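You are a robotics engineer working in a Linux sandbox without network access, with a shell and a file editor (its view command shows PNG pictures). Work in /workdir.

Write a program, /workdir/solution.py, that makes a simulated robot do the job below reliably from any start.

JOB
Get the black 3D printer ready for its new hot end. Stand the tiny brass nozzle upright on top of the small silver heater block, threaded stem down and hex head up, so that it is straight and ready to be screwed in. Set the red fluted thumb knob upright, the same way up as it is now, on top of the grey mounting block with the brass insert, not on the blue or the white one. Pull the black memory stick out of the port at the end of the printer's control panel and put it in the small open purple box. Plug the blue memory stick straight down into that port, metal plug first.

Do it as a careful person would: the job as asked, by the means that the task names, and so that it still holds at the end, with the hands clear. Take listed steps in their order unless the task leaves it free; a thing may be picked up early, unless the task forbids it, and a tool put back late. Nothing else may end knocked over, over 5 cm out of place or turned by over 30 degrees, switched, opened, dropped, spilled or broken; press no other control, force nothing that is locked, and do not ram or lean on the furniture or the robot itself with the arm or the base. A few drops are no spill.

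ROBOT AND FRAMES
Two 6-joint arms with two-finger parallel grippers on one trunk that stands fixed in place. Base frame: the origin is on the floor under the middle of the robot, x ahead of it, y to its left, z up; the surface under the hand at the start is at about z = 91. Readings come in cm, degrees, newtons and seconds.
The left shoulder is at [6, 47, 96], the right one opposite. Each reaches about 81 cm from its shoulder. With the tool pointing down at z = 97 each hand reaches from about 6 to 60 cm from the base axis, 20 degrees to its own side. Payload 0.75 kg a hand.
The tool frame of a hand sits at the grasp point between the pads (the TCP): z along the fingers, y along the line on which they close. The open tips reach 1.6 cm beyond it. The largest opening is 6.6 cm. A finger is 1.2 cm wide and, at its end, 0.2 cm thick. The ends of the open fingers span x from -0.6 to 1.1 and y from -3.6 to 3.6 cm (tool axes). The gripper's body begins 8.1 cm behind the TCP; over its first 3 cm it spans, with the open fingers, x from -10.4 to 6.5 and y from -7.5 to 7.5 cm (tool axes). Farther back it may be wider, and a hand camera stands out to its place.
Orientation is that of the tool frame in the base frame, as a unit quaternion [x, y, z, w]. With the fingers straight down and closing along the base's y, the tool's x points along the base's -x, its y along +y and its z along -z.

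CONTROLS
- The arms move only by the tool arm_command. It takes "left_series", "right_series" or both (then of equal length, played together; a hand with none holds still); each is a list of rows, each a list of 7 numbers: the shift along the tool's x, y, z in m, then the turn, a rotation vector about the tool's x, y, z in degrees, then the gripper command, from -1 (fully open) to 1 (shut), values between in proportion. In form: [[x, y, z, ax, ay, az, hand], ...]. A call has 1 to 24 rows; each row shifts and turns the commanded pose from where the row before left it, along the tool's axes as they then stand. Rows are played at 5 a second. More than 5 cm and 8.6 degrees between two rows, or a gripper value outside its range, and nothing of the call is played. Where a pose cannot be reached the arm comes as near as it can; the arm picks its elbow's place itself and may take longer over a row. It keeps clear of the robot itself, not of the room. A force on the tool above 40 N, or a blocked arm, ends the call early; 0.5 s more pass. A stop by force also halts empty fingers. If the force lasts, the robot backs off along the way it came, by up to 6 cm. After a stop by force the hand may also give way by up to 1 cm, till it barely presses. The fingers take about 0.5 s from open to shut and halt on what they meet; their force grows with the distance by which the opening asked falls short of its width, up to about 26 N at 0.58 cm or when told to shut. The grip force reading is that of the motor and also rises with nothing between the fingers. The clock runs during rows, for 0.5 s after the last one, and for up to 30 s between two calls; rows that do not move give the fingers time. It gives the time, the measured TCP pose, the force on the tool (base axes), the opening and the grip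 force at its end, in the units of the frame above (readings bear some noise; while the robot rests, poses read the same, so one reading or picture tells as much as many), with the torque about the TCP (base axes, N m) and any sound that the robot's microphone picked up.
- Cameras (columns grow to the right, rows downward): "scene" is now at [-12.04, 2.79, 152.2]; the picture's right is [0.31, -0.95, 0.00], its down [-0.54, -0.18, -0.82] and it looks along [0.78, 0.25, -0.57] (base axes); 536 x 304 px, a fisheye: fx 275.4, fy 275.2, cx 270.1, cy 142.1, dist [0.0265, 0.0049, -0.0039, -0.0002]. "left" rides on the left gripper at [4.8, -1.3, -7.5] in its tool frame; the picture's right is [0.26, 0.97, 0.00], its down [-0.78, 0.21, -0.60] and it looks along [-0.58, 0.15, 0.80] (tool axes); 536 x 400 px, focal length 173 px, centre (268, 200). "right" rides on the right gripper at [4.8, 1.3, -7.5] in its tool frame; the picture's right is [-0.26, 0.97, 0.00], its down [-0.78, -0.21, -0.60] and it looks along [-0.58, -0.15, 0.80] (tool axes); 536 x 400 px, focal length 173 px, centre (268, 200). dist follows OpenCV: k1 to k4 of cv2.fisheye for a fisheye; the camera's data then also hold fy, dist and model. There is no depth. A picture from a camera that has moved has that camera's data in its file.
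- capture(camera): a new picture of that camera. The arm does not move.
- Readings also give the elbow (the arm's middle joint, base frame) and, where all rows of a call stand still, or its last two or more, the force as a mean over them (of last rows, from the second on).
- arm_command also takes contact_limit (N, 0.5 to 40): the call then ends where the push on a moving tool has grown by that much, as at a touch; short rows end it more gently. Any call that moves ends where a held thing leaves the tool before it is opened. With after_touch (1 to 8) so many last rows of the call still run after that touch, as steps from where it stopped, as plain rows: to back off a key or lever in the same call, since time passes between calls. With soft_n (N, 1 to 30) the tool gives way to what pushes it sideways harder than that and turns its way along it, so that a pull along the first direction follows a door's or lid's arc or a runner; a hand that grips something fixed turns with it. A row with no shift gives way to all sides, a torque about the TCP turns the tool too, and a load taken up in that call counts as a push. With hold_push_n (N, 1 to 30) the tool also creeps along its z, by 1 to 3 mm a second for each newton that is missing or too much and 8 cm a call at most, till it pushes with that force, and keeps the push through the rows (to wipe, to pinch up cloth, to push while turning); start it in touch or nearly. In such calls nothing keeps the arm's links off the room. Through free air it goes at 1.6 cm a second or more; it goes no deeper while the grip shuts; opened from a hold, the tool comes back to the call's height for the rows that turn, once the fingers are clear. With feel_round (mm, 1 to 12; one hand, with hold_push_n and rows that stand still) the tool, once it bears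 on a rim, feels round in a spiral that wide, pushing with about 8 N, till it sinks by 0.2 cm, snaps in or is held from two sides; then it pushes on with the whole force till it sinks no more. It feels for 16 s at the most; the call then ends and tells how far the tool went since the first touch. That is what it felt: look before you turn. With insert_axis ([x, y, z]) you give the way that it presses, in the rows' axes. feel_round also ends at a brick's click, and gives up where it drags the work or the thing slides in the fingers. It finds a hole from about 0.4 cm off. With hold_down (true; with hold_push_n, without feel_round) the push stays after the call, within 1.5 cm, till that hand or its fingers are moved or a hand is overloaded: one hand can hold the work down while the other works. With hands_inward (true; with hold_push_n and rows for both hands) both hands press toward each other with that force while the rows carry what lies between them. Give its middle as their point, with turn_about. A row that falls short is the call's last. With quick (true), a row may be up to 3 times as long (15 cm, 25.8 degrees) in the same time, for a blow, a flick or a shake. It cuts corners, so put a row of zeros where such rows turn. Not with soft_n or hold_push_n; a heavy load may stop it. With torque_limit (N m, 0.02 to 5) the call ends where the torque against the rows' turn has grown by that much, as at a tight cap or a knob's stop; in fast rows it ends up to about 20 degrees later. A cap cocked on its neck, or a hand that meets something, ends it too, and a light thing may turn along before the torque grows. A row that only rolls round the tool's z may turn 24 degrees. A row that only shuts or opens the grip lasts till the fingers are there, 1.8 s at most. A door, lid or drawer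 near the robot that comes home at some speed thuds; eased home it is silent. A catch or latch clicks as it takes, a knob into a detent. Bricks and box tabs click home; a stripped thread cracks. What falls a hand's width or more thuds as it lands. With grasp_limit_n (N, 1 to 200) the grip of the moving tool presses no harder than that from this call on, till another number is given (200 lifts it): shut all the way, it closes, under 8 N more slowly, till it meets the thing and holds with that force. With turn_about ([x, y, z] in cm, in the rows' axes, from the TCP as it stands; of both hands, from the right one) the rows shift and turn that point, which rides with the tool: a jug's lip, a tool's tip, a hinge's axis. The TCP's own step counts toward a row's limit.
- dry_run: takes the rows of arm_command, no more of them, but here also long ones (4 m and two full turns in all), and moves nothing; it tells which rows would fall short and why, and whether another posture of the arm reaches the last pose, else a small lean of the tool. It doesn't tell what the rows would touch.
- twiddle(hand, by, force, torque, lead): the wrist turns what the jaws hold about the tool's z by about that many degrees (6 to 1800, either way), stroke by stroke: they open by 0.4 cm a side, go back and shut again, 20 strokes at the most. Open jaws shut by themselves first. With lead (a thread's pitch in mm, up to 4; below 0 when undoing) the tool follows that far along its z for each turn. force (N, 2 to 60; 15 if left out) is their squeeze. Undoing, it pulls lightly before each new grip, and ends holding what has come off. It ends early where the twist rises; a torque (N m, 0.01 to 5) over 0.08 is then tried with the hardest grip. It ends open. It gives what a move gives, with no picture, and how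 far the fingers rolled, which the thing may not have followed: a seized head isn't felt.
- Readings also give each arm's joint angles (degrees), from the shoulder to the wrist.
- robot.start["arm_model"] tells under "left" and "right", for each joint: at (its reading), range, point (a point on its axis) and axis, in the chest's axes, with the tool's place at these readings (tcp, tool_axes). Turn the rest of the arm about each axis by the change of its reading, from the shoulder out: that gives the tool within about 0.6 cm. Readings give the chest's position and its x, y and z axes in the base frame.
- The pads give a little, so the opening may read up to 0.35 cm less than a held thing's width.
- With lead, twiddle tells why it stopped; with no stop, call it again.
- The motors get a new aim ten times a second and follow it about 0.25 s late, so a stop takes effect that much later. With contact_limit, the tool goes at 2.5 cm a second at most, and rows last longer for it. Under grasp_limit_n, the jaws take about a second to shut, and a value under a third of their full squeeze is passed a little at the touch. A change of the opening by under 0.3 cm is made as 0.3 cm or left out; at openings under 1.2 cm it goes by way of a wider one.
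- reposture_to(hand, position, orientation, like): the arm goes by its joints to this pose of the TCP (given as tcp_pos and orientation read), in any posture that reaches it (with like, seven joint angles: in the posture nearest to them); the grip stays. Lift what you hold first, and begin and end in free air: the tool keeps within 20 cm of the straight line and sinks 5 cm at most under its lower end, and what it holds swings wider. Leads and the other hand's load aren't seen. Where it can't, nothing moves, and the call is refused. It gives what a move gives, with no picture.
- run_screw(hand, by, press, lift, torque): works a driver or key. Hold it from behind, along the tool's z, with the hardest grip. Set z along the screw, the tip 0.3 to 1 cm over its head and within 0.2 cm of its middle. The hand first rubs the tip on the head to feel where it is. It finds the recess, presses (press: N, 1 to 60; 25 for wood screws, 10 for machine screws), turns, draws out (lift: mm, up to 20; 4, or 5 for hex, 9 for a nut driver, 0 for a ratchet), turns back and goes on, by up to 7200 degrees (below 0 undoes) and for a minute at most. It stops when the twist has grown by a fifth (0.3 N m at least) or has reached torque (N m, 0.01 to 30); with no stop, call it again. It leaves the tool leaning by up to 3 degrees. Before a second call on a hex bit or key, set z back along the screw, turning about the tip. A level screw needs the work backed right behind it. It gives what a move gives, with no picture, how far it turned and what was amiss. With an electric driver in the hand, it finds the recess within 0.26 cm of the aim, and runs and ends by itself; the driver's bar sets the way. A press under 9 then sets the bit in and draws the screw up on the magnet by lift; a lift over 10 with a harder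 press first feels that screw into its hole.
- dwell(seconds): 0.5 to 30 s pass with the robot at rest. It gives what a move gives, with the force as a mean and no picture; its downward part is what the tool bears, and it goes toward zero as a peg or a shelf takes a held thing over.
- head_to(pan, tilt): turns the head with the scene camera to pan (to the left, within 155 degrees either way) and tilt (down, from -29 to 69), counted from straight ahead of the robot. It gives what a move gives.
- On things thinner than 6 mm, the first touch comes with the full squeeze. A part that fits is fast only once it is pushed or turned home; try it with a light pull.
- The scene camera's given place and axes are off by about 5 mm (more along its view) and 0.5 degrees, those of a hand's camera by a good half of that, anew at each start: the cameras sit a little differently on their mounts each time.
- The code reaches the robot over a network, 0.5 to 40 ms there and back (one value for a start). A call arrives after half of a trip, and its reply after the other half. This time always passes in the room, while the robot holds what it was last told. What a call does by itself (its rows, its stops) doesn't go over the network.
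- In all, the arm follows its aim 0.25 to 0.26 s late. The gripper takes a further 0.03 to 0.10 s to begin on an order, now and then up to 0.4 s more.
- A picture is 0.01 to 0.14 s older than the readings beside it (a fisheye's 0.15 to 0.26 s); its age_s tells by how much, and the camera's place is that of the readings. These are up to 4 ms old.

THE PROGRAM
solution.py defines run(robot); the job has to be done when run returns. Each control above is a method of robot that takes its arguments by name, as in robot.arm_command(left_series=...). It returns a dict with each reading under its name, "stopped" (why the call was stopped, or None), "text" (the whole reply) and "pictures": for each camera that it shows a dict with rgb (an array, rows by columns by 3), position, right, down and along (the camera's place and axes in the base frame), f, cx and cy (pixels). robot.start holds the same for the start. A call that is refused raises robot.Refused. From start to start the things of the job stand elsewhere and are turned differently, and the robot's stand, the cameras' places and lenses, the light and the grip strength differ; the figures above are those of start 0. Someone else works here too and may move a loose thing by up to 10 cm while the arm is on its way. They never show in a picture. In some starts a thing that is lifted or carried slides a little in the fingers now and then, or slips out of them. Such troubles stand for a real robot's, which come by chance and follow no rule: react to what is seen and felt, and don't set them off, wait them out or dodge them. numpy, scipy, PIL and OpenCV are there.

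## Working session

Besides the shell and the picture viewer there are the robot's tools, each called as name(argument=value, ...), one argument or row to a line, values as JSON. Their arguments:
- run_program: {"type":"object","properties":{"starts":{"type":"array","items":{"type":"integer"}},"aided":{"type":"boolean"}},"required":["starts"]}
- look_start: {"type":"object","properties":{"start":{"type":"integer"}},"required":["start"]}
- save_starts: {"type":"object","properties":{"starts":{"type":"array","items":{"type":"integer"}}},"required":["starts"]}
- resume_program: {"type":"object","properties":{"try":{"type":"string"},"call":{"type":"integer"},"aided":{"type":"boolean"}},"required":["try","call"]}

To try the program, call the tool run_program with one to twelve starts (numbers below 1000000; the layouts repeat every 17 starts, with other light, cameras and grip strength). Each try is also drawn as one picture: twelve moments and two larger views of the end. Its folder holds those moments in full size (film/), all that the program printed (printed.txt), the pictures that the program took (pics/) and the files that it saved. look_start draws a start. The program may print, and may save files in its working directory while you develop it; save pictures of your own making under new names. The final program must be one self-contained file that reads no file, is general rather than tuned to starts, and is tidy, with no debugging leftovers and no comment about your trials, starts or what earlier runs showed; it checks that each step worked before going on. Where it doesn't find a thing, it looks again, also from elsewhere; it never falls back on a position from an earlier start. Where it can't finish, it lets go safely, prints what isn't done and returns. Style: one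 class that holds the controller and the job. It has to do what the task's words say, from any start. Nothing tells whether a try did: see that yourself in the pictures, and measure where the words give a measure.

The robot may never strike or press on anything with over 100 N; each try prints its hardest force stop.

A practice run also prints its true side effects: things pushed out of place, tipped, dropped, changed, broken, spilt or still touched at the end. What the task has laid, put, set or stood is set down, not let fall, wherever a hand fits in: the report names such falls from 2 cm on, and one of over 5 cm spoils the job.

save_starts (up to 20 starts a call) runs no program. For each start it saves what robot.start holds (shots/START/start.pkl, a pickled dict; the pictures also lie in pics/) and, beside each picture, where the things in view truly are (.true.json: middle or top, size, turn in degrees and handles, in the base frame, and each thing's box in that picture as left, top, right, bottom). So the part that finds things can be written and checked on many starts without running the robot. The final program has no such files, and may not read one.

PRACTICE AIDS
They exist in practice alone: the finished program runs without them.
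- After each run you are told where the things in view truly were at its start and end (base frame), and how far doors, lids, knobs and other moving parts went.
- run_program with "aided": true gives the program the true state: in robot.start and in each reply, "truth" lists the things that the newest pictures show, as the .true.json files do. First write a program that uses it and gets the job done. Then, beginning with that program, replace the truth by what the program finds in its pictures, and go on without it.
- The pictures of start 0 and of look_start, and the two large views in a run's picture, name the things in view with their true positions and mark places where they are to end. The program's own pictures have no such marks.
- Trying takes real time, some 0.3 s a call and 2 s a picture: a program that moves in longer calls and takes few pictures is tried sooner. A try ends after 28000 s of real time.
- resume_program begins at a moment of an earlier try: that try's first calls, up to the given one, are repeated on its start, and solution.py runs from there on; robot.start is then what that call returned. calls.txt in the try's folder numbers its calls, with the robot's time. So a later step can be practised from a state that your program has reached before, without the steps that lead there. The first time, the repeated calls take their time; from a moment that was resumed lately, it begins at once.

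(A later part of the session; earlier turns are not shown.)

run_program(
  starts=[40,41,42,43,44,45,46,47,48,49,50,51],
  aided=true,
)

```text
start 40: the program ran to its end; ended at 334 s after 199 calls; force stops 0; side effects: none; picture: runs/018_start40/film.png
truly, at the start (base frame, cm): brass nozzle middle [32.6, 6.4, 92.0], turned 61.0 degrees; heater block middle [50.4, -2.3, 91.5], turned 85.0 degrees; red fluted knob middle [33.5, 16.0, 92.0], turned 48.0 degrees; grey mounting block middle [63.3, 23.1, 92.0], turned 65.0 degrees; black memory stick middle [46.0, -9.6, 99.1], turned -180.0 degrees; purple project box middle [33.4, -10.8, 92.3], turned -161.0 degrees; blue memory stick middle [45.4, 22.1, 91.4], turned 70.0 degrees; printer one stick port top [46.0, -9.6, 96.5], turned 180.0 degrees; printer one front right levelling wheel middle [48.2, -25.3, 98.0], turned to 0.0 degrees (shut -180.0, open 180.0); printer one mode dial middle [63.0, -7.2, 95.5], turned to -0.0 degrees (shut 0.0, open 240.0); blank memory stick middle [58.0, 42.0, 93.6], turned 90.0 degrees; printer one print head middle [61.1, -36.9, 122.7], slid to 0.0 (shut -13.0, open 14.0)
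truly, at the end (base frame, cm): brass nozzle middle [50.3, -2.3, 93.1], turned 75.0 degrees; heater block middle [50.5, -2.4, 91.5], turned 84.0 degrees; red fluted knob middle [63.3, 23.2, 94.0], turned 66.0 degrees; grey mounting block middle [63.3, 23.1, 92.0], turned 65.0 degrees; black memory stick middle [33.5, -11.0, 92.3], turned 2.0 degrees; purple project box middle [33.4, -10.8, 92.3], turned -161.0 degrees; blue memory stick middle [46.2, -9.6, 99.1], turned -178.0 degrees; printer one stick port top [46.0, -9.6, 96.5], turned 180.0 degrees; printer two power button middle [18.3, -72.1, 102.8], slid to -0.0 (shut 0.0, open 0.2); printer one back right levelling wheel middle [48.2, -50.7, 98.0], turned to 0.0 degrees (shut -180.0, open 180.0); printer one front right levelling wheel middle [48.2, -25.3, 98.0], turned to 0.0 degrees (shut -180.0, open 180.0); printer two mode dial middle [3.5, -72.7, 104.0], turned to -0.0 degrees (shut 0.0, open 240.0); printer two start button middle [-2.0, -72.6, 103.2], slid to -0.0 (shut 0.0, open 0.2); blank memory stick middle [58.0, 42.0, 93.6], turned 90.0 degrees; printer two stop button middle [-6.0, -71.8, 102.6], slid to -0.0 (shut 0.0, open 0.2); printer one bed middle [61.0, -38.0, 100.1], slid to 0.0 (shut -9.0, open 7.0)
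truly, parts that move: printer one front right levelling wheel turns from -180 (shut) to 180 (open) degrees: 0 at the start, 0 to 0 on the way, 0 at the end; printer one mode dial turns from 0 (shut) to 240 (open) degrees: -0 at the start, -0 to -0 on the way, -0 at the end; printer one print head slides from -130 (shut) to 140 (open) mm: 0 at the start, 0 to 0 on the way, 0 at the end; printer two power button slides from 0 (shut) to 2 (open) mm: -0 at the start, -0 to -0 on the way, -0 at the end; printer one back right levelling wheel turns from -180 (shut) to 180 (open) degrees: 0 at the start, 0 to 0 on the way, 0 at the end; printer two mode dial turns from 0 (shut) to 240 (open) degrees: -0 at the start, -0 to -0 on the way, -0 at the end; printer two start button slides from 0 (shut) to 2 (open) mm: -0 at the start, -0 to -0 on the way, -0 at the end; printer two stop button slides from 0 (shut) to 2 (open) mm: -0 at the start, -0 to -0 on the way, -0 at the end
The printer is ready.
calls 199 pics 51 clock 334 real 501 cpu 40

start 41: the program ran to its end; ended at 315 s after 199 calls; force stops 0; side effects: none; picture: runs/018_start41/film.png
truly, at the start (base frame, cm): heater block middle [55.7, 8.5, 91.5], turned -149.0 degrees; red fluted knob middle [43.7, 27.2, 92.0], turned -85.0 degrees; grey mounting block middle [61.0, 16.1, 92.0], turned -140.0 degrees; black memory stick middle [46.0, -9.6, 99.1], turned -180.0 degrees; purple project box middle [32.3, -2.1, 92.3], turned -134.0 degrees; blue memory stick middle [45.4, 22.1, 91.4], turned 70.0 degrees; printer one stick port top [46.0, -9.6, 96.5], turned 180.0 degrees; printer one back right levelling wheel middle [48.2, -50.7, 98.0], turned to 0.0 degrees (shut -180.0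, open 180.0); printer two power button middle [18.3, -72.1, 102.8], slid to -0.0 (shut 0.0, open 0.2); printer one print head middle [61.1, -36.9, 122.7], slid to 0.0 (shut -13.0, open 14.0); printer one front right levelling wheel middle [48.2, -25.3, 98.0], turned to 0.0 degrees (shut -180.0, open 180.0); printer one bed middle [61.0, -38.0, 100.1], slid to 0.0 (shut -9.0, open 7.0); printer one gantry middle [67.9, -39.0, 123.1], slid to 16.0 (shut 0.0, open 36.0); printer two start button middle [-2.0, -72.6, 103.2], slid to -0.0 (shut 0.0, open 0.2); blank memory stick middle [58.0, 42.0, 93.6], turned 90.0 degrees
truly, at the end (base frame, cm): brass nozzle middle [55.7, 8.4, 93.1], turned 81.0 degrees; heater block middle [55.7, 8.5, 91.5], turned -149.0 degrees; red fluted knob middle [61.0, 16.2, 94.0], turned -125.0 degrees; grey mounting block middle [61.0, 16.1, 92.0], turned -140.0 degrees; black memory stick middle [32.7, -1.8, 92.3], turned 51.0 degrees; purple project box middle [32.3, -2.1, 92.3], turned -134.0 degrees; blue memory stick middle [46.1, -9.5, 99.1], turned -178.0 degrees; printer one stick port top [46.0, -9.6, 96.5], turned 180.0 degrees; printer two power button middle [18.3, -72.1, 102.8], slid to -0.0 (shut 0.0, open 0.2); printer one back right levelling wheel middle [48.2, -50.7, 98.0], turned to 0.0 degrees (shut -180.0, open 180.0); printer one front right levelling wheel middle [48.2, -25.3, 98.0], turned to 0.0 degrees (shut -180.0, open 180.0); printer two mode dial middle [3.5, -72.7, 104.0], turned to -0.0 degrees (shut 0.0, open 240.0); printer two start button middle [-2.0, -72.6, 103.2], slid to -0.0 (shut 0.0, open 0.2); printer two stop button middle [-6.0, -71.8, 102.6], slid to -0.0 (shut 0.0, open 0.2); blank memory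 stick middle [58.0, 42.0, 93.6], turned 90.0 degrees; printer one bed middle [61.0, -38.0, 100.1], slid to 0.0 (shut -9.0, open 7.0)
truly, parts that move: printer one back right levelling wheel turns from -180 (shut) to 180 (open) degrees: 0 at the start, 0 to 0 on the way, 0 at the end; printer two power button slides from 0 (shut) to 2 (open) mm: -0 at the start, -0 to -0 on the way, -0 at the end; printer one print head slides from -130 (shut) to 140 (open) mm: 0 at the start, 0 to 0 on the way, 0 at the end; printer one front right levelling wheel turns from -180 (shut) to 180 (open) degrees: 0 at the start, 0 to 0 on the way, 0 at the end; printer one bed slides from -90 (shut) to 70 (open) mm: 0 at the start, 0 to 0 on the way, 0 at the end; printer one gantry slides from 0 (shut) to 360 (open) mm: 160 at the start, 160 to 160 on the way, 160 at the end; printer two start button slides from 0 (shut) to 2 (open) mm: -0 at the start, -0 to -0 on the way, -0 at the end; printer two stop button slides from 0 (shut) to 2 (open) mm: -0 at the start, -0 to -0 on the way, -0 at the end
The printer is ready.
calls 199 pics 46 clock 315 real 474 cpu 31

start 42: the program ran to its end; ended at 267 s after 151 calls; force stops 0; side effects: none; picture: runs/018_start42/film.png
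truly, at the start (base frame, cm): brass nozzle middle [38.4, 2.4, 92.0], turned 74.0 degrees; heater block middle [50.1, 13.0, 91.5], turned 78.0 degrees; red fluted knob middle [35.3, 25.4, 92.0], turned 14.0 degrees; grey mounting block middle [55.0, 10.5, 92.0], turned 92.0 degrees; black memory stick middle [46.0, -9.6, 99.1], turned -180.0 degrees; purple project box middle [39.2, -5.4, 92.3], turned -178.0 degrees; blue memory stick middle [45.4, 22.1, 91.4], turned 70.0 degrees; printer one stick port top [46.0, -9.6, 96.5], turned 180.0 degrees; printer one back right levelling wheel middle [48.2, -50.7, 98.0], turned to 0.0 degrees (shut -180.0, open 180.0); printer one front right levelling wheel middle [48.2, -25.3, 98.0], turned to 0.0 degrees (shut -180.0, open 180.0); printer one print head middle [61.1, -36.9, 122.7], slid to 0.0 (shut -13.0, open 14.0); printer one bed middle [61.0, -38.0, 100.1], slid to 0.0 (shut -9.0, open 7.0); printer one gantry middle [67.9, -39.0, 123.1], slid to 16.0 (shut 0.0, open 36.0); blank memory stick middle [58.0, 42.0, 93.6], turned 90.0 degrees; printer two start button middle [-2.0, -72.6, 103.2], slid to -0.0 (shut 0.0, open 0.2)
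truly, at the end (base frame, cm): brass nozzle middle [50.0, 12.9, 93.1], turned 71.0 degrees; heater block middle [50.1, 13.0, 91.5], turned 78.0 degrees; red fluted knob middle [55.1, 10.5, 94.0], turned -13.0 degrees; grey mounting block middle [55.0, 10.5, 92.0], turned 92.0 degrees; black memory stick middle [38.9, -5.3, 92.3], turned 21.0 degrees; purple project box middle [39.2, -5.4, 92.3], turned -178.0 degrees; blue memory stick middle [46.1, -9.6, 99.1], turned -178.0 degrees; printer one stick port top [46.0, -9.6, 96.5], turned 180.0 degrees; printer one back right levelling wheel middle [48.2, -50.7, 98.0], turned to 0.0 degrees (shut -180.0, open 180.0); printer two power button middle [18.3, -72.1, 102.8], slid to -0.0 (shut 0.0, open 0.2); printer one front right levelling wheel middle [48.2, -25.3, 98.0], turned to 0.0 degrees (shut -180.0, open 180.0); printer two mode dial middle [3.5, -72.7, 104.0], turned to -0.0 degrees (shut 0.0, open 240.0); printer two start button middle [-2.0, -72.6, 103.2], slid to -0.0 (shut 0.0, open 0.2); blank memory stick middle [58.0, 42.0, 93.6], turned 90.0 degrees; printer two stop button middle [-6.0, -71.8, 102.6], slid to -0.0 (shut 0.0, open 0.2); printer one bed middle [61.0, -38.0, 100.1], slid to 0.0 (shut -9.0, open 7.0)
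truly, parts that move: printer one back right levelling wheel turns from -180 (shut) to 180 (open) degrees: 0 at the start, 0 to 0 on the way, 0 at the end; printer one front right levelling wheel turns from -180 (shut) to 180 (open) degrees: 0 at the start, 0 to 0 on the way, 0 at the end; printer one print head slides from -130 (shut) to 140 (open) mm: 0 at the start, 0 to 0 on the way, 0 at the end; printer one bed slides from -90 (shut) to 70 (open) mm: 0 at the start, 0 to 0 on the way, 0 at the end; printer one gantry slides from 0 (shut) to 360 (open) mm: 160 at the start, 160 to 160 on the way, 160 at the end; printer two start button slides from 0 (shut) to 2 (open) mm: -0 at the start, -0 to -0 on the way, -0 at the end; printer two stop button slides from 0 (shut) to 2 (open) mm: -0 at the start, -0 to -0 on the way, -0 at the end; printer two power button slides from 0 (shut) to 2 (open) mm: -0 at the start, -0 to -0 on the way, -0 at the end
The printer is ready.
calls 151 pics 39 clock 267 real 399 cpu 32

start 43: the program ran to its end; ended at 476 s after 317 calls; force stops 0; side effects: none; picture: runs/018_start43/film.png
truly, at the start (base frame, cm): heater block middle [52.9, 7.7, 91.5], turned -17.0 degrees; red fluted knob middle [38.2, 11.8, 92.0], turned 120.0 degrees; grey mounting block middle [59.6, -0.5, 92.0], turned -6.0 degrees; black memory stick middle [51.0, -14.6, 99.1], turned -180.0 degrees; purple project box middle [38.9, -18.7, 92.3], turned -26.0 degrees; blue memory stick middle [50.4, 17.1, 91.4], turned 70.0 degrees; printer one stick port top [51.0, -14.6, 96.5], turned -180.0 degrees; printer one front right levelling wheel middle [53.2, -30.3, 98.0], turned to 0.0 degrees (shut -180.0, open 180.0)
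truly, at the end (base frame, cm): brass nozzle middle [52.8, 7.6, 93.1], turned -159.0 degrees; red fluted knob middle [59.7, -0.5, 94.0], turned 45.0 degrees; grey mounting block middle [59.6, -0.5, 92.0], turned -6.0 degrees; black memory stick middle [39.5, -18.8, 92.3], turned -17.0 degrees; purple project box middle [38.9, -18.7, 92.3], turned -26.0 degrees; blue memory stick middle [51.3, -14.5, 99.2], turned -180.0 degrees; printer one stick port top [51.0, -14.6, 96.5], turned -180.0 degrees; printer two power button middle [23.3, -77.0, 102.8], slid to -0.0 (shut 0.0, open 0.2); printer one back right levelling wheel middle [53.2, -55.7, 98.0], turned to 0.0 degrees (shut -180.0, open 180.0); printer one front right levelling wheel middle [53.2, -30.3, 98.0], turned to 0.0 degrees (shut -180.0, open 180.0); printer two mode dial middle [8.5, -77.7, 104.0], turned to -0.0 degrees (shut 0.0, open 240.0); printer two start button middle [3.0, -77.6, 103.2], slid to -0.0 (shut 0.0, open 0.2); printer two stop button middle [-1.0, -76.8, 102.6], slid to -0.0 (shut 0.0, open 0.2); blank memory stick middle [63.0, 37.0, 93.6], turned 90.0 degrees
truly, parts that move: printer one front right levelling wheel turns from -180 (shut) to 180 (open) degrees: 0 at the start, 0 to 0 on the way, 0 at the end; printer two power button slides from 0 (shut) to 2 (open) mm: -0 at the start, -0 to -0 on the way, -0 at the end; printer one back right levelling wheel turns from -180 (shut) to 180 (open) degrees: 0 at the start, 0 to 0 on the way, 0 at the end; printer two mode dial turns from 0 (shut) to 240 (open) degrees: -0 at the start, -0 to -0 on the way, -0 at the end; printer two start button slides from 0 (shut) to 2 (open) mm: -0 at the start, -0 to -0 on the way, -0 at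 the end; printer two stop button slides from 0 (shut) to 2 (open) mm: -0 at the start, -0 to -0 on the way, -0 at the end; printer one mode dial turns from 0 (shut) to 240 (open) degrees: -0 at the start, -0 to -0 on the way, -0 at the end; printer one bed slides from -90 (shut) to 70 (open) mm: 0 at the start, 0 to 0 on the way, 0 at the end
The printer is ready.
calls 317 pics 56 clock 476 real 699 cpu 32

start 44: the program ran to its end; ended at 266 s after 155 calls; force stops 0; side effects: none; picture: runs/018_start44/film.png
truly, at the start (base frame, cm): heater block middle [46.3, -2.9, 91.5], turned -11.0 degrees; red fluted knob middle [31.3, -17.5, 92.0], turned 142.0 degrees; grey mounting block middle [62.9, -15.7, 92.0], turned -31.0 degrees; black memory stick middle [46.0, -29.6, 99.1], turned -180.0 degrees; purple project box middle [32.2, -37.3, 92.3], turned 176.0 degrees; blue memory stick middle [45.4, 2.1, 91.4], turned 70.0 degrees; printer one stick port top [46.0, -29.6, 96.5], turned 180.0 degrees; printer one front right levelling wheel middle [48.2, -45.3, 98.0], turned to 0.0 degrees (shut -180.0, open 180.0); orange gearbox gear middle [58.0, 55.0, 91.6], turned 90.0 degrees; printer one mode dial middle [63.0, -27.2, 95.5], turned to -0.0 degrees (shut 0.0, open 240.0); blue gearbox gear middle [58.0, 63.0, 91.6], turned 90.0 degrees; printer one print head middle [61.1, -56.9, 122.7], slid to 0.0 (shut -13.0, open 14.0); blank memory stick middle [58.0, 22.0, 93.6], turned 90.0 degrees
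truly, at the end (base frame, cm): brass nozzle middle [46.3, -2.8, 93.1], turned -12.0 degrees; heater block middle [46.3, -2.9, 91.5], turned -11.0 degrees; red fluted knob middle [62.9, -15.7, 94.0], turned 60.0 degrees; grey mounting block middle [62.9, -15.7, 92.0], turned -31.0 degrees; black memory stick middle [32.0, -37.4, 92.3], turned -9.0 degrees; purple project box middle [32.2, -37.3, 92.3], turned 176.0 degrees; blue memory stick middle [46.1, -29.6, 99.1], turned -180.0 degrees; printer one stick port top [46.0, -29.6, 96.5], turned 180.0 degrees; printer one front right levelling wheel middle [48.2, -45.3, 98.0], turned to 0.0 degrees (shut -180.0, open 180.0); printer one stop button middle [53.5, -26.3, 94.1], slid to -0.0 (shut 0.0, open 0.2); printer one start button middle [57.5, -27.1, 94.7], slid to -0.0 (shut 0.0, open 0.2); orange gearbox gear middle [58.0, 55.0, 91.6], turned 90.0 degrees; printer one bed middle [61.0, -58.0, 100.1], slid to 0.0 (shut -9.0, open 7.0); printer one print head middle [61.1, -56.9, 122.7], slid to 0.0 (shut -13.0, open 14.0)
truly, parts that move: printer one front right levelling wheel turns from -180 (shut) to 180 (open) degrees: 0 at the start, 0 to 0 on the way, 0 at the end; printer one mode dial turns from 0 (shut) to 240 (open) degrees: -0 at the start, -0 to -0 on the way, -0 at the end; printer one print head slides from -130 (shut) to 140 (open) mm: 0 at the start, 0 to 0 on the way, 0 at the end; printer one bed slides from -90 (shut) to 70 (open) mm: 0 at the start, 0 to 0 on the way, 0 at the end; printer one stop button slides from 0 (shut) to 2 (open) mm: -0 at the start, -0 to -0 on the way, -0 at the end; printer one start button slides from 0 (shut) to 2 (open) mm: -0 at the start, -0 to -0 on the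 way, -0 at the end; printer one power button slides from 0 (shut) to 2 (open) mm: -0 at the start, -0 to -0 on the way, -0 at the end; insert press ram slides from 0 (shut) to 40 (open) mm: -0 at the start, -0 to -0 on the way, -0 at the end
The printer is ready.
calls 155 pics 40 clock 266 real 409 cpu 30

start 45: the program ran to its end; ended at 434 s after 242 calls; force stops 0; side effects: none; picture: runs/018_start45/film.png
truly, at the start (base frame, cm): heater block middle [60.7, -16.7, 91.5], turned 11.0 degrees; red fluted knob middle [57.5, 5.8, 92.0], turned 129.0 degrees; grey mounting block middle [64.4, -6.7, 92.0], turned 130.0 degrees; black memory stick middle [51.0, -24.6, 99.1], turned -180.0 degrees; purple project box middle [38.2, -32.4, 92.3], turned 82.0 degrees; blue memory stick middle [50.4, 7.1, 91.4], turned 70.0 degrees; printer one stick port top [51.0, -24.6, 96.5], turned 180.0 degrees; printer one front right levelling wheel middle [53.2, -40.3, 98.0], turned to 0.0 degrees (shut -180.0, open 180.0); printer one print head middle [66.1, -51.9, 122.7], slid to 0.0 (shut -13.0, open 14.0); printer one mode dial middle [68.0, -22.2, 95.5], turned to -0.0 degrees (shut 0.0, open 240.0); ball bearing middle [63.0, 35.0, 91.3], turned 90.0 degrees; orange gearbox gear middle [63.0, 60.0, 91.6], turned 90.0 degrees; blank memory stick middle [63.0, 27.0, 93.6], turned 90.0 degrees
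truly, at the end (base frame, cm): heater block middle [60.7, -16.7, 91.5], turned 11.0 degrees; red fluted knob middle [64.4, -6.6, 94.0], turned 130.0 degrees; grey mounting block middle [64.4, -6.7, 92.0], turned 130.0 degrees; black memory stick middle [38.1, -32.8, 92.3], turned -89.0 degrees; purple project box middle [38.2, -32.4, 92.3], turned 82.0 degrees; blue memory stick middle [51.1, -24.6, 99.1], turned -179.0 degrees; printer one stick port top [51.0, -24.6, 96.5], turned 180.0 degrees; printer one front right levelling wheel middle [53.2, -40.3, 98.0], turned to 0.0 degrees (shut -180.0, open 180.0); printer one back right levelling wheel middle [53.2, -65.7, 98.0], turned to 0.0 degrees (shut -180.0, open 180.0)
truly, parts that move: printer one front right levelling wheel turns from -180 (shut) to 180 (open) degrees: 0 at the start, 0 to 0 on the way, 0 at the end; printer one print head slides from -130 (shut) to 140 (open) mm: 0 at the start, 0 to 0 on the way, 0 at the end; printer one mode dial turns from 0 (shut) to 240 (open) degrees: -0 at the start, -0 to -0 on the way, -0 at the end; printer one bed slides from -90 (shut) to 70 (open) mm: 0 at the start, 0 to 0 on the way, 0 at the end; printer one stop button slides from 0 (shut) to 2 (open) mm: -0 at the start, -0 to -0 on the way, -0 at the end; printer one start button slides from 0 (shut) to 2 (open) mm: -0 at the start, -0 to -0 on the way, -0 at the end; printer one power button slides from 0 (shut) to 2 (open) mm: -0 at the start, -0 to -0 on the way, -0 at the end; printer one front left levelling wheel turns from -180 (shut) to 180 (open) degrees: 0 at the start, 0 to 0 on the way, 0 at the end
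Trouble: the nozzle cannot be brought to its place as it is held.
Trouble: the nozzle cannot be brought to its place as it is held.
The printer is ready.
calls 242 pics 70 clock 434 real 642 cpu 48

start 46: the program ran to its end; ended at 365 s after 227 calls; force stops 0; side effects: none; picture: runs/018_start46/film.png
truly, at the start (base frame, cm): heater block middle [59.6, 16.7, 91.5], turned 87.0 degrees; red fluted knob middle [32.5, 21.4, 92.0], turned -15.0 degrees; grey mounting block middle [53.4, 21.7, 92.0], turned -143.0 degrees; black memory stick middle [46.0, -9.6, 99.1], turned -180.0 degrees; purple project box middle [32.9, -10.2, 92.3], turned -106.0 degrees; blue memory stick middle [45.4, 22.1, 91.4], turned 70.0 degrees; printer one stick port top [46.0, -9.6, 96.5], turned 180.0 degrees; printer one back right levelling wheel middle [48.2, -50.7, 98.0], turned to 0.0 degrees (shut -180.0, open 180.0); printer one front right levelling wheel middle [48.2, -25.3, 98.0], turned to 0.0 degrees (shut -180.0, open 180.0); printer one print head middle [61.1, -36.9, 122.7], slid to 0.0 (shut -13.0, open 14.0); printer one bed middle [61.0, -38.0, 100.1], slid to 0.0 (shut -9.0, open 7.0); printer one gantry middle [67.9, -39.0, 123.1], slid to 16.0 (shut 0.0, open 36.0); blank memory stick middle [58.0, 42.0, 93.6], turned 90.0 degrees; printer two start button middle [-2.0, -72.6, 103.2], slid to -0.0 (shut 0.0, open 0.2)
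truly, at the end (base frame, cm): brass nozzle middle [59.7, 16.8, 93.1], turned 148.0 degrees; heater block middle [59.6, 16.7, 91.5], turned 86.0 degrees; red fluted knob middle [53.4, 21.7, 94.0], turned 62.0 degrees; grey mounting block middle [53.4, 21.7, 92.0], turned -143.0 degrees; black memory stick middle [32.8, -10.5, 92.3], turned -109.0 degrees; purple project box middle [32.9, -10.2, 92.3], turned -106.0 degrees; blue memory stick middle [46.0, -9.5, 99.1], turned -178.0 degrees; printer one stick port top [46.0, -9.6, 96.5], turned 180.0 degrees; printer two power button middle [18.3, -72.1, 102.8], slid to -0.0 (shut 0.0, open 0.2); printer one back right levelling wheel middle [48.2, -50.7, 98.0], turned to 0.0 degrees (shut -180.0, open 180.0); printer one front right levelling wheel middle [48.2, -25.3, 98.0], turned to 0.0 degrees (shut -180.0, open 180.0); printer two mode dial middle [3.5, -72.7, 104.0], turned to -0.0 degrees (shut 0.0, open 240.0); printer two start button middle [-2.0, -72.6, 103.2], slid to -0.0 (shut 0.0, open 0.2); blank memory stick middle [58.0, 42.0, 93.6], turned 90.0 degrees; printer two stop button middle [-6.0, -71.8, 102.6], slid to -0.0 (shut 0.0, open 0.2); printer one bed middle [61.0, -38.0, 100.1], slid to 0.0 (shut -9.0, open 7.0)
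truly, parts that move: printer one back right levelling wheel turns from -180 (shut) to 180 (open) degrees: 0 at the start, 0 to 0 on the way, 0 at the end; printer one front right levelling wheel turns from -180 (shut) to 180 (open) degrees: 0 at the start, 0 to 0 on the way, 0 at the end; printer one print head slides from -130 (shut) to 140 (open) mm: 0 at the start, 0 to 0 on the way, 0 at the end; printer one bed slides from -90 (shut) to 70 (open) mm: 0 at the start, 0 to 0 on the way, 0 at the end; printer one gantry slides from 0 (shut) to 360 (open) mm: 160 at the start, 160 to 160 on the way, 160 at the end; printer two start button slides from 0 (shut) to 2 (open) mm: -0 at the start, -0 to -0 on the way, -0 at the end; printer two stop button slides from 0 (shut) to 2 (open) mm: -0 at the start, -0 to -0 on the way, -0 at the end; printer two power button slides from 0 (shut) to 2 (open) mm: -0 at the start, -0 to -0 on the way, -0 at the end
The printer is ready.
calls 227 pics 49 clock 365 real 551 cpu 37

start 47: the program ran to its end; ended at 374 s after 237 calls; force stops 0; side effects: none; picture: runs/018_start47/film.png
truly, at the start (base frame, cm): brass nozzle middle [34.3, 7.3, 92.0], turned -30.0 degrees; heater block middle [42.1, 12.7, 91.5], turned -132.0 degrees; red fluted knob middle [52.7, 15.8, 92.0], turned 8.0 degrees; grey mounting block middle [59.9, 4.2, 92.0], turned 49.0 degrees; black memory stick middle [46.0, -9.6, 99.1], turned -180.0 degrees; purple project box middle [33.4, -10.1, 92.3], turned 65.0 degrees; blue memory stick middle [45.4, 22.1, 91.4], turned 70.0 degrees; printer one stick port top [46.0, -9.6, 96.5], turned 180.0 degrees; printer one front right levelling wheel middle [48.2, -25.3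, 98.0], turned to 0.0 degrees (shut -180.0, open 180.0); printer one mode dial middle [63.0, -7.2, 95.5], turned to -0.0 degrees (shut 0.0, open 240.0); blank memory stick middle [58.0, 42.0, 93.6], turned 90.0 degrees; printer one print head middle [61.1, -36.9, 122.7], slid to 0.0 (shut -13.0, open 14.0)
truly, at the end (base frame, cm): heater block middle [42.1, 12.7, 91.5], turned -132.0 degrees; red fluted knob middle [59.9, 4.2, 94.0], turned -26.0 degrees; grey mounting block middle [59.8, 4.2, 92.0], turned 49.0 degrees; black memory stick middle [33.7, -9.7, 92.3], turned 41.0 degrees; purple project box middle [33.4, -10.1, 92.3], turned 65.0 degrees; blue memory stick middle [45.9, -9.5, 99.1], turned -179.0 degrees; printer one stick port top [46.0, -9.6, 96.5], turned 180.0 degrees; printer two power button middle [18.3, -72.1, 102.8], slid to -0.0 (shut 0.0, open 0.2); printer one back right levelling wheel middle [48.2, -50.7, 98.0], turned to 0.0 degrees (shut -180.0, open 180.0); printer one front right levelling wheel middle [48.2, -25.3, 98.0], turned to 0.0 degrees (shut -180.0, open 180.0); printer two mode dial middle [3.5, -72.7, 104.0], turned to -0.0 degrees (shut 0.0, open 240.0); printer two start button middle [-2.0, -72.6, 103.2], slid to -0.0 (shut 0.0, open 0.2); blank memory stick middle [58.0, 42.0, 93.6], turned 90.0 degrees; printer two stop button middle [-6.0, -71.8, 102.6], slid to -0.0 (shut 0.0, open 0.2); printer one bed middle [61.0, -38.0, 100.1], slid to 0.0 (shut -9.0, open 7.0); printer one print head middle [61.1, -36.9, 122.7], slid to 0.0 (shut -13.0, open 14.0)
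truly, parts that move: printer one front right levelling wheel turns from -180 (shut) to 180 (open) degrees: 0 at the start, 0 to 0 on the way, 0 at the end; printer one mode dial turns from 0 (shut) to 240 (open) degrees: -0 at the start, -0 to -0 on the way, -0 at the end; printer one print head slides from -130 (shut) to 140 (open) mm: 0 at the start, 0 to 0 on the way, 0 at the end; printer two power button slides from 0 (shut) to 2 (open) mm: -0 at the start, -0 to -0 on the way, -0 at the end; printer two mode dial turns from 0 (shut) to 240 (open) degrees: -0 at the start, -0 to -0 on the way, -0 at the end; printer two start button slides from 0 (shut) to 2 (open) mm: -0 at the start, -0 to -0 on the way, -0 at the end; printer two stop button slides from 0 (shut) to 2 (open) mm: -0 at the start, -0 to -0 on the way, -0 at the end; printer one bed slides from -90 (shut) to 70 (open) mm: 0 at the start, 0 to 0 on the way, 0 at the end
The printer is ready.
calls 237 pics 45 clock 374 real 558 cpu 33

start 48: the program ran to its end; ended at 293 s after 178 calls; force stops 5, the hardest at 40 N; side effects: none; picture: runs/018_start48/film.png
truly, at the start (base frame, cm): brass nozzle middle [35.2, -6.1, 92.0], turned 133.0 degrees; heater block middle [60.7, -19.8, 91.5], turned -120.0 degrees; red fluted knob middle [36.4, -13.9, 92.0], turned 28.0 degrees; grey mounting block middle [59.4, -14.0, 92.0], turned -120.0 degrees; black memory stick middle [46.0, -29.6, 99.1], turned -180.0 degrees; purple project box middle [41.1, -23.8, 92.3], turned 134.0 degrees; blue memory stick middle [45.4, 2.1, 91.4], turned 70.0 degrees; printer one stick port top [46.0, -29.6, 96.5], turned 180.0 degrees; printer one front right levelling wheel middle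 [48.2, -45.3, 98.0], turned to 0.0 degrees (shut -180.0, open 180.0); printer one stop button middle [53.5, -26.3, 94.1], slid to -0.0 (shut 0.0, open 0.2); orange gearbox gear middle [58.0, 55.0, 91.6], turned 90.0 degrees; printer one mode dial middle [63.0, -27.2, 95.5], turned to -0.0 degrees (shut 0.0, open 240.0); blue gearbox gear middle [58.0, 63.0, 91.6], turned 90.0 degrees; ball bearing middle [58.0, 30.0, 91.3], turned 90.0 degrees; printer one print head middle [61.1, -56.9, 122.7], slid to 0.0 (shut -13.0, open 14.0); blank memory stick middle [58.0, 22.0, 93.6], turned 90.0 degrees
truly, at the end (base frame, cm): heater block middle [60.7, -19.8, 91.5], turned -120.0 degrees; red fluted knob middle [59.3, -13.9, 94.0], turned 35.0 degrees; grey mounting block middle [59.4, -14.0, 92.0], turned -120.0 degrees; black memory stick middle [41.2, -24.2, 92.3], turned -52.0 degrees; purple project box middle [41.1, -23.9, 92.3], turned 134.0 degrees; blue memory stick middle [46.1, -29.5, 99.1], turned -178.0 degrees; printer one stick port top [46.0, -29.6, 96.5], turned 180.0 degrees; printer one front right levelling wheel middle [48.2, -45.3, 98.0], turned to 0.0 degrees (shut -180.0, open 180.0); printer one stop button middle [53.5, -26.3, 94.1], slid to -0.0 (shut 0.0, open 0.2); orange gearbox gear middle [58.0, 55.0, 91.6], turned 90.0 degrees; printer one bed middle [61.0, -58.0, 100.1], slid to 0.0 (shut -9.0, open 7.0); printer one print head middle [61.1, -56.9, 122.7], slid to 0.0 (shut -13.0, open 14.0)
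truly, parts that move: printer one front right levelling wheel turns from -180 (shut) to 180 (open) degrees: 0 at the start, 0 to 0 on the way, 0 at the end; printer one stop button slides from 0 (shut) to 2 (open) mm: -0 at the start, -0 to -0 on the way, -0 at the end; printer one mode dial turns from 0 (shut) to 240 (open) degrees: -0 at the start, -0 to -0 on the way, -0 at the end; printer one print head slides from -130 (shut) to 140 (open) mm: 0 at the start, 0 to 0 on the way, 0 at the end; printer one bed slides from -90 (shut) to 70 (open) mm: 0 at the start, 0 to 0 on the way, 0 at the end; printer one front left levelling wheel turns from -180 (shut) to 180 (open) degrees: 0 at the start, 0 to 0 on the way, 0 at the end; printer one start button slides from 0 (shut) to 2 (open) mm: -0 at the start, -0 to -0 on the way, -0 at the end; printer one power button slides from 0 (shut) to 2 (open) mm: -0 at the start, -0 to -0 on the way, -0 at the end
The printer is ready.
calls 178 pics 45 clock 293 real 453 cpu 31

start 49: the program ran to its end; ended at 286 s after 183 calls; force stops 0; side effects: none; picture: runs/018_start49/film.png
truly, at the start (base frame, cm): heater block middle [62.7, -18.3, 91.5], turned -3.0 degrees; red fluted knob middle [46.2, -3.4, 92.0], turned 172.0 degrees; grey mounting block middle [55.6, -9.6, 92.0], turned 71.0 degrees; black memory stick middle [46.0, -29.6, 99.1], turned -180.0 degrees; purple project box middle [42.5, -24.5, 92.3], turned -121.0 degrees; blue memory stick middle [45.4, 2.1, 91.4], turned 70.0 degrees; printer one stick port top [46.0, -29.6, 96.5], turned 180.0 degrees; printer one stop button middle [53.5, -26.3, 94.1], slid to -0.0 (shut 0.0, open 0.2); printer one front right levelling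 wheel middle [48.2, -45.3, 98.0], turned to 0.0 degrees (shut -180.0, open 180.0); orange gearbox gear middle [58.0, 55.0, 91.6], turned 90.0 degrees; blue gearbox gear middle [58.0, 63.0, 91.6], turned 90.0 degrees; ball bearing middle [58.0, 30.0, 91.3], turned 90.0 degrees; printer one mode dial middle [63.0, -27.2, 95.5], turned to -0.0 degrees (shut 0.0, open 240.0); blank memory stick middle [58.0, 22.0, 93.6], turned 90.0 degrees
truly, at the end (base frame, cm): heater block middle [62.7, -18.3, 91.5], turned -3.0 degrees; red fluted knob middle [55.5, -9.5, 94.0], turned -173.0 degrees; grey mounting block middle [55.6, -9.6, 92.0], turned 71.0 degrees; black memory stick middle [42.1, -25.1, 92.3], turned -112.0 degrees; purple project box middle [42.5, -24.5, 92.3], turned -121.0 degrees; blue memory stick middle [46.0, -29.6, 99.1], turned -180.0 degrees; printer one stick port top [46.0, -29.6, 96.5], turned 180.0 degrees; printer one front right levelling wheel middle [48.2, -45.3, 98.0], turned to 0.0 degrees (shut -180.0, open 180.0); printer one stop button middle [53.5, -26.3, 94.1], slid to -0.0 (shut 0.0, open 0.2); printer one start button middle [57.5, -27.1, 94.7], slid to -0.0 (shut 0.0, open 0.2); orange gearbox gear middle [58.0, 55.0, 91.6], turned 90.0 degrees; printer one bed middle [61.0, -58.0, 100.1], slid to 0.0 (shut -9.0, open 7.0); printer one print head middle [61.1, -56.9, 122.7], slid to 0.0 (shut -13.0, open 14.0)
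truly, parts that move: printer one stop button slides from 0 (shut) to 2 (open) mm: -0 at the start, -0 to -0 on the way, -0 at the end; printer one front right levelling wheel turns from -180 (shut) to 180 (open) degrees: 0 at the start, 0 to 0 on the way, 0 at the end; printer one mode dial turns from 0 (shut) to 240 (open) degrees: -0 at the start, -0 to -0 on the way, -0 at the end; printer one bed slides from -90 (shut) to 70 (open) mm: 0 at the start, 0 to 0 on the way, 0 at the end; printer one print head slides from -130 (shut) to 140 (open) mm: 0 at the start, 0 to 0 on the way, 0 at the end; printer one front left levelling wheel turns from -180 (shut) to 180 (open) degrees: 0 at the start, 0 to 0 on the way, 0 at the end; printer one start button slides from 0 (shut) to 2 (open) mm: -0 at the start, -0 to -0 on the way, -0 at the end; printer one power button slides from 0 (shut) to 2 (open) mm: -0 at the start, -0 to -0 on the way, -0 at the end
The printer is ready.
calls 183 pics 44 clock 286 real 446 cpu 28

start 50: the program ran to its end; ended at 529 s after 268 calls; force stops 0; side effects: none; picture: runs/018_start50/film.png
truly, at the start (base frame, cm): heater block middle [47.6, 2.1, 91.5], turned -81.0 degrees; red fluted knob middle [36.6, 20.5, 92.0], turned -38.0 degrees; grey mounting block middle [64.4, 18.0, 92.0], turned -167.0 degrees; black memory stick middle [46.0, -9.6, 99.1], turned -180.0 degrees; purple project box middle [34.2, -11.5, 92.3], turned 43.0 degrees; blue memory stick middle [45.4, 22.1, 91.4], turned 70.0 degrees; printer one stick port top [46.0, -9.6, 96.5], turned 180.0 degrees; printer one back right levelling wheel middle [48.2, -50.7, 98.0], turned to 0.0 degrees (shut -180.0, open 180.0);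 printer two power button middle [18.3, -72.1, 102.8], slid to -0.0 (shut 0.0, open 0.2); printer one front right levelling wheel middle [48.2, -25.3, 98.0], turned to 0.0 degrees (shut -180.0, open 180.0); printer one print head middle [61.1, -36.9, 122.7], slid to 0.0 (shut -13.0, open 14.0); printer one bed middle [61.0, -38.0, 100.1], slid to 0.0 (shut -9.0, open 7.0); printer one gantry middle [67.9, -39.0, 123.1], slid to 16.0 (shut 0.0, open 36.0); printer two start button middle [-2.0, -72.6, 103.2], slid to -0.0 (shut 0.0, open 0.2)
truly, at the end (base frame, cm): brass nozzle middle [47.6, 2.2, 93.1], turned 19.0 degrees; heater block middle [47.6, 2.1, 91.5], turned -81.0 degrees; red fluted knob middle [64.5, 18.0, 94.0], turned 78.0 degrees; grey mounting block middle [64.4, 18.0, 92.0], turned -167.0 degrees; black memory stick middle [34.4, -11.3, 92.3], turned 32.0 degrees; purple project box middle [34.3, -11.4, 92.3], turned 43.0 degrees; blue memory stick middle [46.1, -9.5, 99.1], turned -178.0 degrees; printer one stick port top [46.0, -9.6, 96.5], turned 180.0 degrees; printer two power button middle [18.3, -72.1, 102.8], slid to -0.0 (shut 0.0, open 0.2); printer one back right levelling wheel middle [48.2, -50.7, 98.0], turned to 0.0 degrees (shut -180.0, open 180.0); printer one front right levelling wheel middle [48.2, -25.3, 98.0], turned to 0.0 degrees (shut -180.0, open 180.0); printer two mode dial middle [3.5, -72.7, 104.0], turned to -0.0 degrees (shut 0.0, open 240.0); printer two start button middle [-2.0, -72.6, 103.2], slid to -0.0 (shut 0.0, open 0.2); printer two stop button middle [-6.0, -71.8, 102.6], slid to -0.0 (shut 0.0, open 0.2); blank memory stick middle [58.0, 42.0, 93.6], turned 90.0 degrees; printer one bed middle [61.0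, -38.0, 100.1], slid to 0.0 (shut -9.0, open 7.0)
truly, parts that move: printer one back right levelling wheel turns from -180 (shut) to 180 (open) degrees: 0 at the start, 0 to 0 on the way, 0 at the end; printer two power button slides from 0 (shut) to 2 (open) mm: -0 at the start, -0 to -0 on the way, -0 at the end; printer one front right levelling wheel turns from -180 (shut) to 180 (open) degrees: 0 at the start, 0 to 0 on the way, 0 at the end; printer one print head slides from -130 (shut) to 140 (open) mm: 0 at the start, 0 to 0 on the way, 0 at the end; printer one bed slides from -90 (shut) to 70 (open) mm: 0 at the start, 0 to 0 on the way, 0 at the end; printer one gantry slides from 0 (shut) to 360 (open) mm: 160 at the start, 160 to 160 on the way, 160 at the end; printer two start button slides from 0 (shut) to 2 (open) mm: -0 at the start, -0 to -0 on the way, -0 at the end; printer two stop button slides from 0 (shut) to 2 (open) mm: -0 at the start, -0 to -0 on the way, -0 at the end
Trouble: the knob slipped out of the fingers.
The printer is ready.
calls 268 pics 77 clock 529 real 820 cpu 69

start 51: the program ran to its end; ended at 345 s after 196 calls; force stops 0; side effects: none; picture: runs/018_start51/film.png
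truly, at the start (base frame, cm): brass nozzle middle [47.7, -7.4, 92.0], turned -176.0 degrees; heater block middle [46.8, 13.8, 91.5], turned 157.0 degrees; red fluted knob middle [42.8, 5.7, 92.0], turned -165.0 degrees; grey mounting block middle [54.8, 23.9, 92.0], turned -87.0 degrees; black memory stick middle [46.0, -9.6, 99.1], turned -180.0 degrees; purple project box middle [32.8, 1.3, 92.3], turned -17.0 degrees; blue memory stick middle [45.4, 22.1, 91.4], turned 70.0 degrees; printer one stick port top [46.0, -9.6, 96.5], turned 180.0 degrees; printer one back right levelling wheel middle [48.2, -50.7, 98.0], turned to 0.0 degrees (shut -180.0, open 180.0); printer two power button middle [18.3, -72.1, 102.8], slid to -0.0 (shut 0.0, open 0.2); printer one print head middle [61.1, -36.9, 122.7], slid to 0.0 (shut -13.0, open 14.0); printer one front right levelling wheel middle [48.2, -25.3, 98.0], turned to 0.0 degrees (shut -180.0, open 180.0); printer one bed middle [61.0, -38.0, 100.1], slid to 0.0 (shut -9.0, open 7.0); printer one gantry middle [67.9, -39.0, 123.1], slid to 16.0 (shut 0.0, open 36.0); printer two start button middle [-2.0, -72.6, 103.2], slid to -0.0 (shut 0.0, open 0.2); blank memory stick middle [58.0, 42.0, 93.6], turned 90.0 degrees
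truly, at the end (base frame, cm): red fluted knob middle [54.8, 24.1, 94.0], turned 171.0 degrees; grey mounting block middle [54.8, 23.9, 92.0], turned -88.0 degrees; black memory stick middle [33.3, 1.3, 92.3], turned -11.0 degrees; purple project box middle [32.8, 1.3, 92.3], turned -17.0 degrees; blue memory stick middle [46.1, -9.6, 99.1], turned -178.0 degrees; printer one stick port top [46.0, -9.6, 96.5], turned 180.0 degrees; printer two power button middle [18.3, -72.1, 102.8], slid to -0.0 (shut 0.0, open 0.2); printer one back right levelling wheel middle [48.2, -50.7, 98.0], turned to 0.0 degrees (shut -180.0, open 180.0); printer one front right levelling wheel middle [48.2, -25.3, 98.0], turned to 0.0 degrees (shut -180.0, open 180.0); printer two mode dial middle [3.5, -72.7, 104.0], turned to -0.0 degrees (shut 0.0, open 240.0); printer two start button middle [-2.0, -72.6, 103.2], slid to -0.0 (shut 0.0, open 0.2); blank memory stick middle [58.0, 42.0, 93.6], turned 90.0 degrees; printer one bed middle [61.0, -38.0, 100.1], slid to 0.0 (shut -9.0, open 7.0); printer one print head middle [61.1, -36.9, 122.7], slid to 0.0 (shut -13.0, open 14.0)
truly, parts that move: printer one back right levelling wheel turns from -180 (shut) to 180 (open) degrees: 0 at the start, 0 to 0 on the way, 0 at the end; printer two power button slides from 0 (shut) to 2 (open) mm: -0 at the start, -0 to -0 on the way, -0 at the end; printer one print head slides from -130 (shut) to 140 (open) mm: 0 at the start, 0 to 0 on the way, 0 at the end; printer one front right levelling wheel turns from -180 (shut) to 180 (open) degrees: 0 at the start, 0 to 0 on the way, 0 at the end; printer one bed slides from -90 (shut) to 70 (open) mm: 0 at the start, 0 to 0 on the way, 0 at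 the end; printer one gantry slides from 0 (shut) to 360 (open) mm: 160 at the start, 160 to 160 on the way, 160 at the end; printer two start button slides from 0 (shut) to 2 (open) mm: -0 at the start, -0 to -0 on the way, -0 at the end; printer two stop button slides from 0 (shut) to 2 (open) mm: -0 at the start, -0 to -0 on the way, -0 at the end
Trouble: the fingers missed the blue stick.
The printer is ready.
calls 196 pics 51 clock 345 real 539 cpu 49
```

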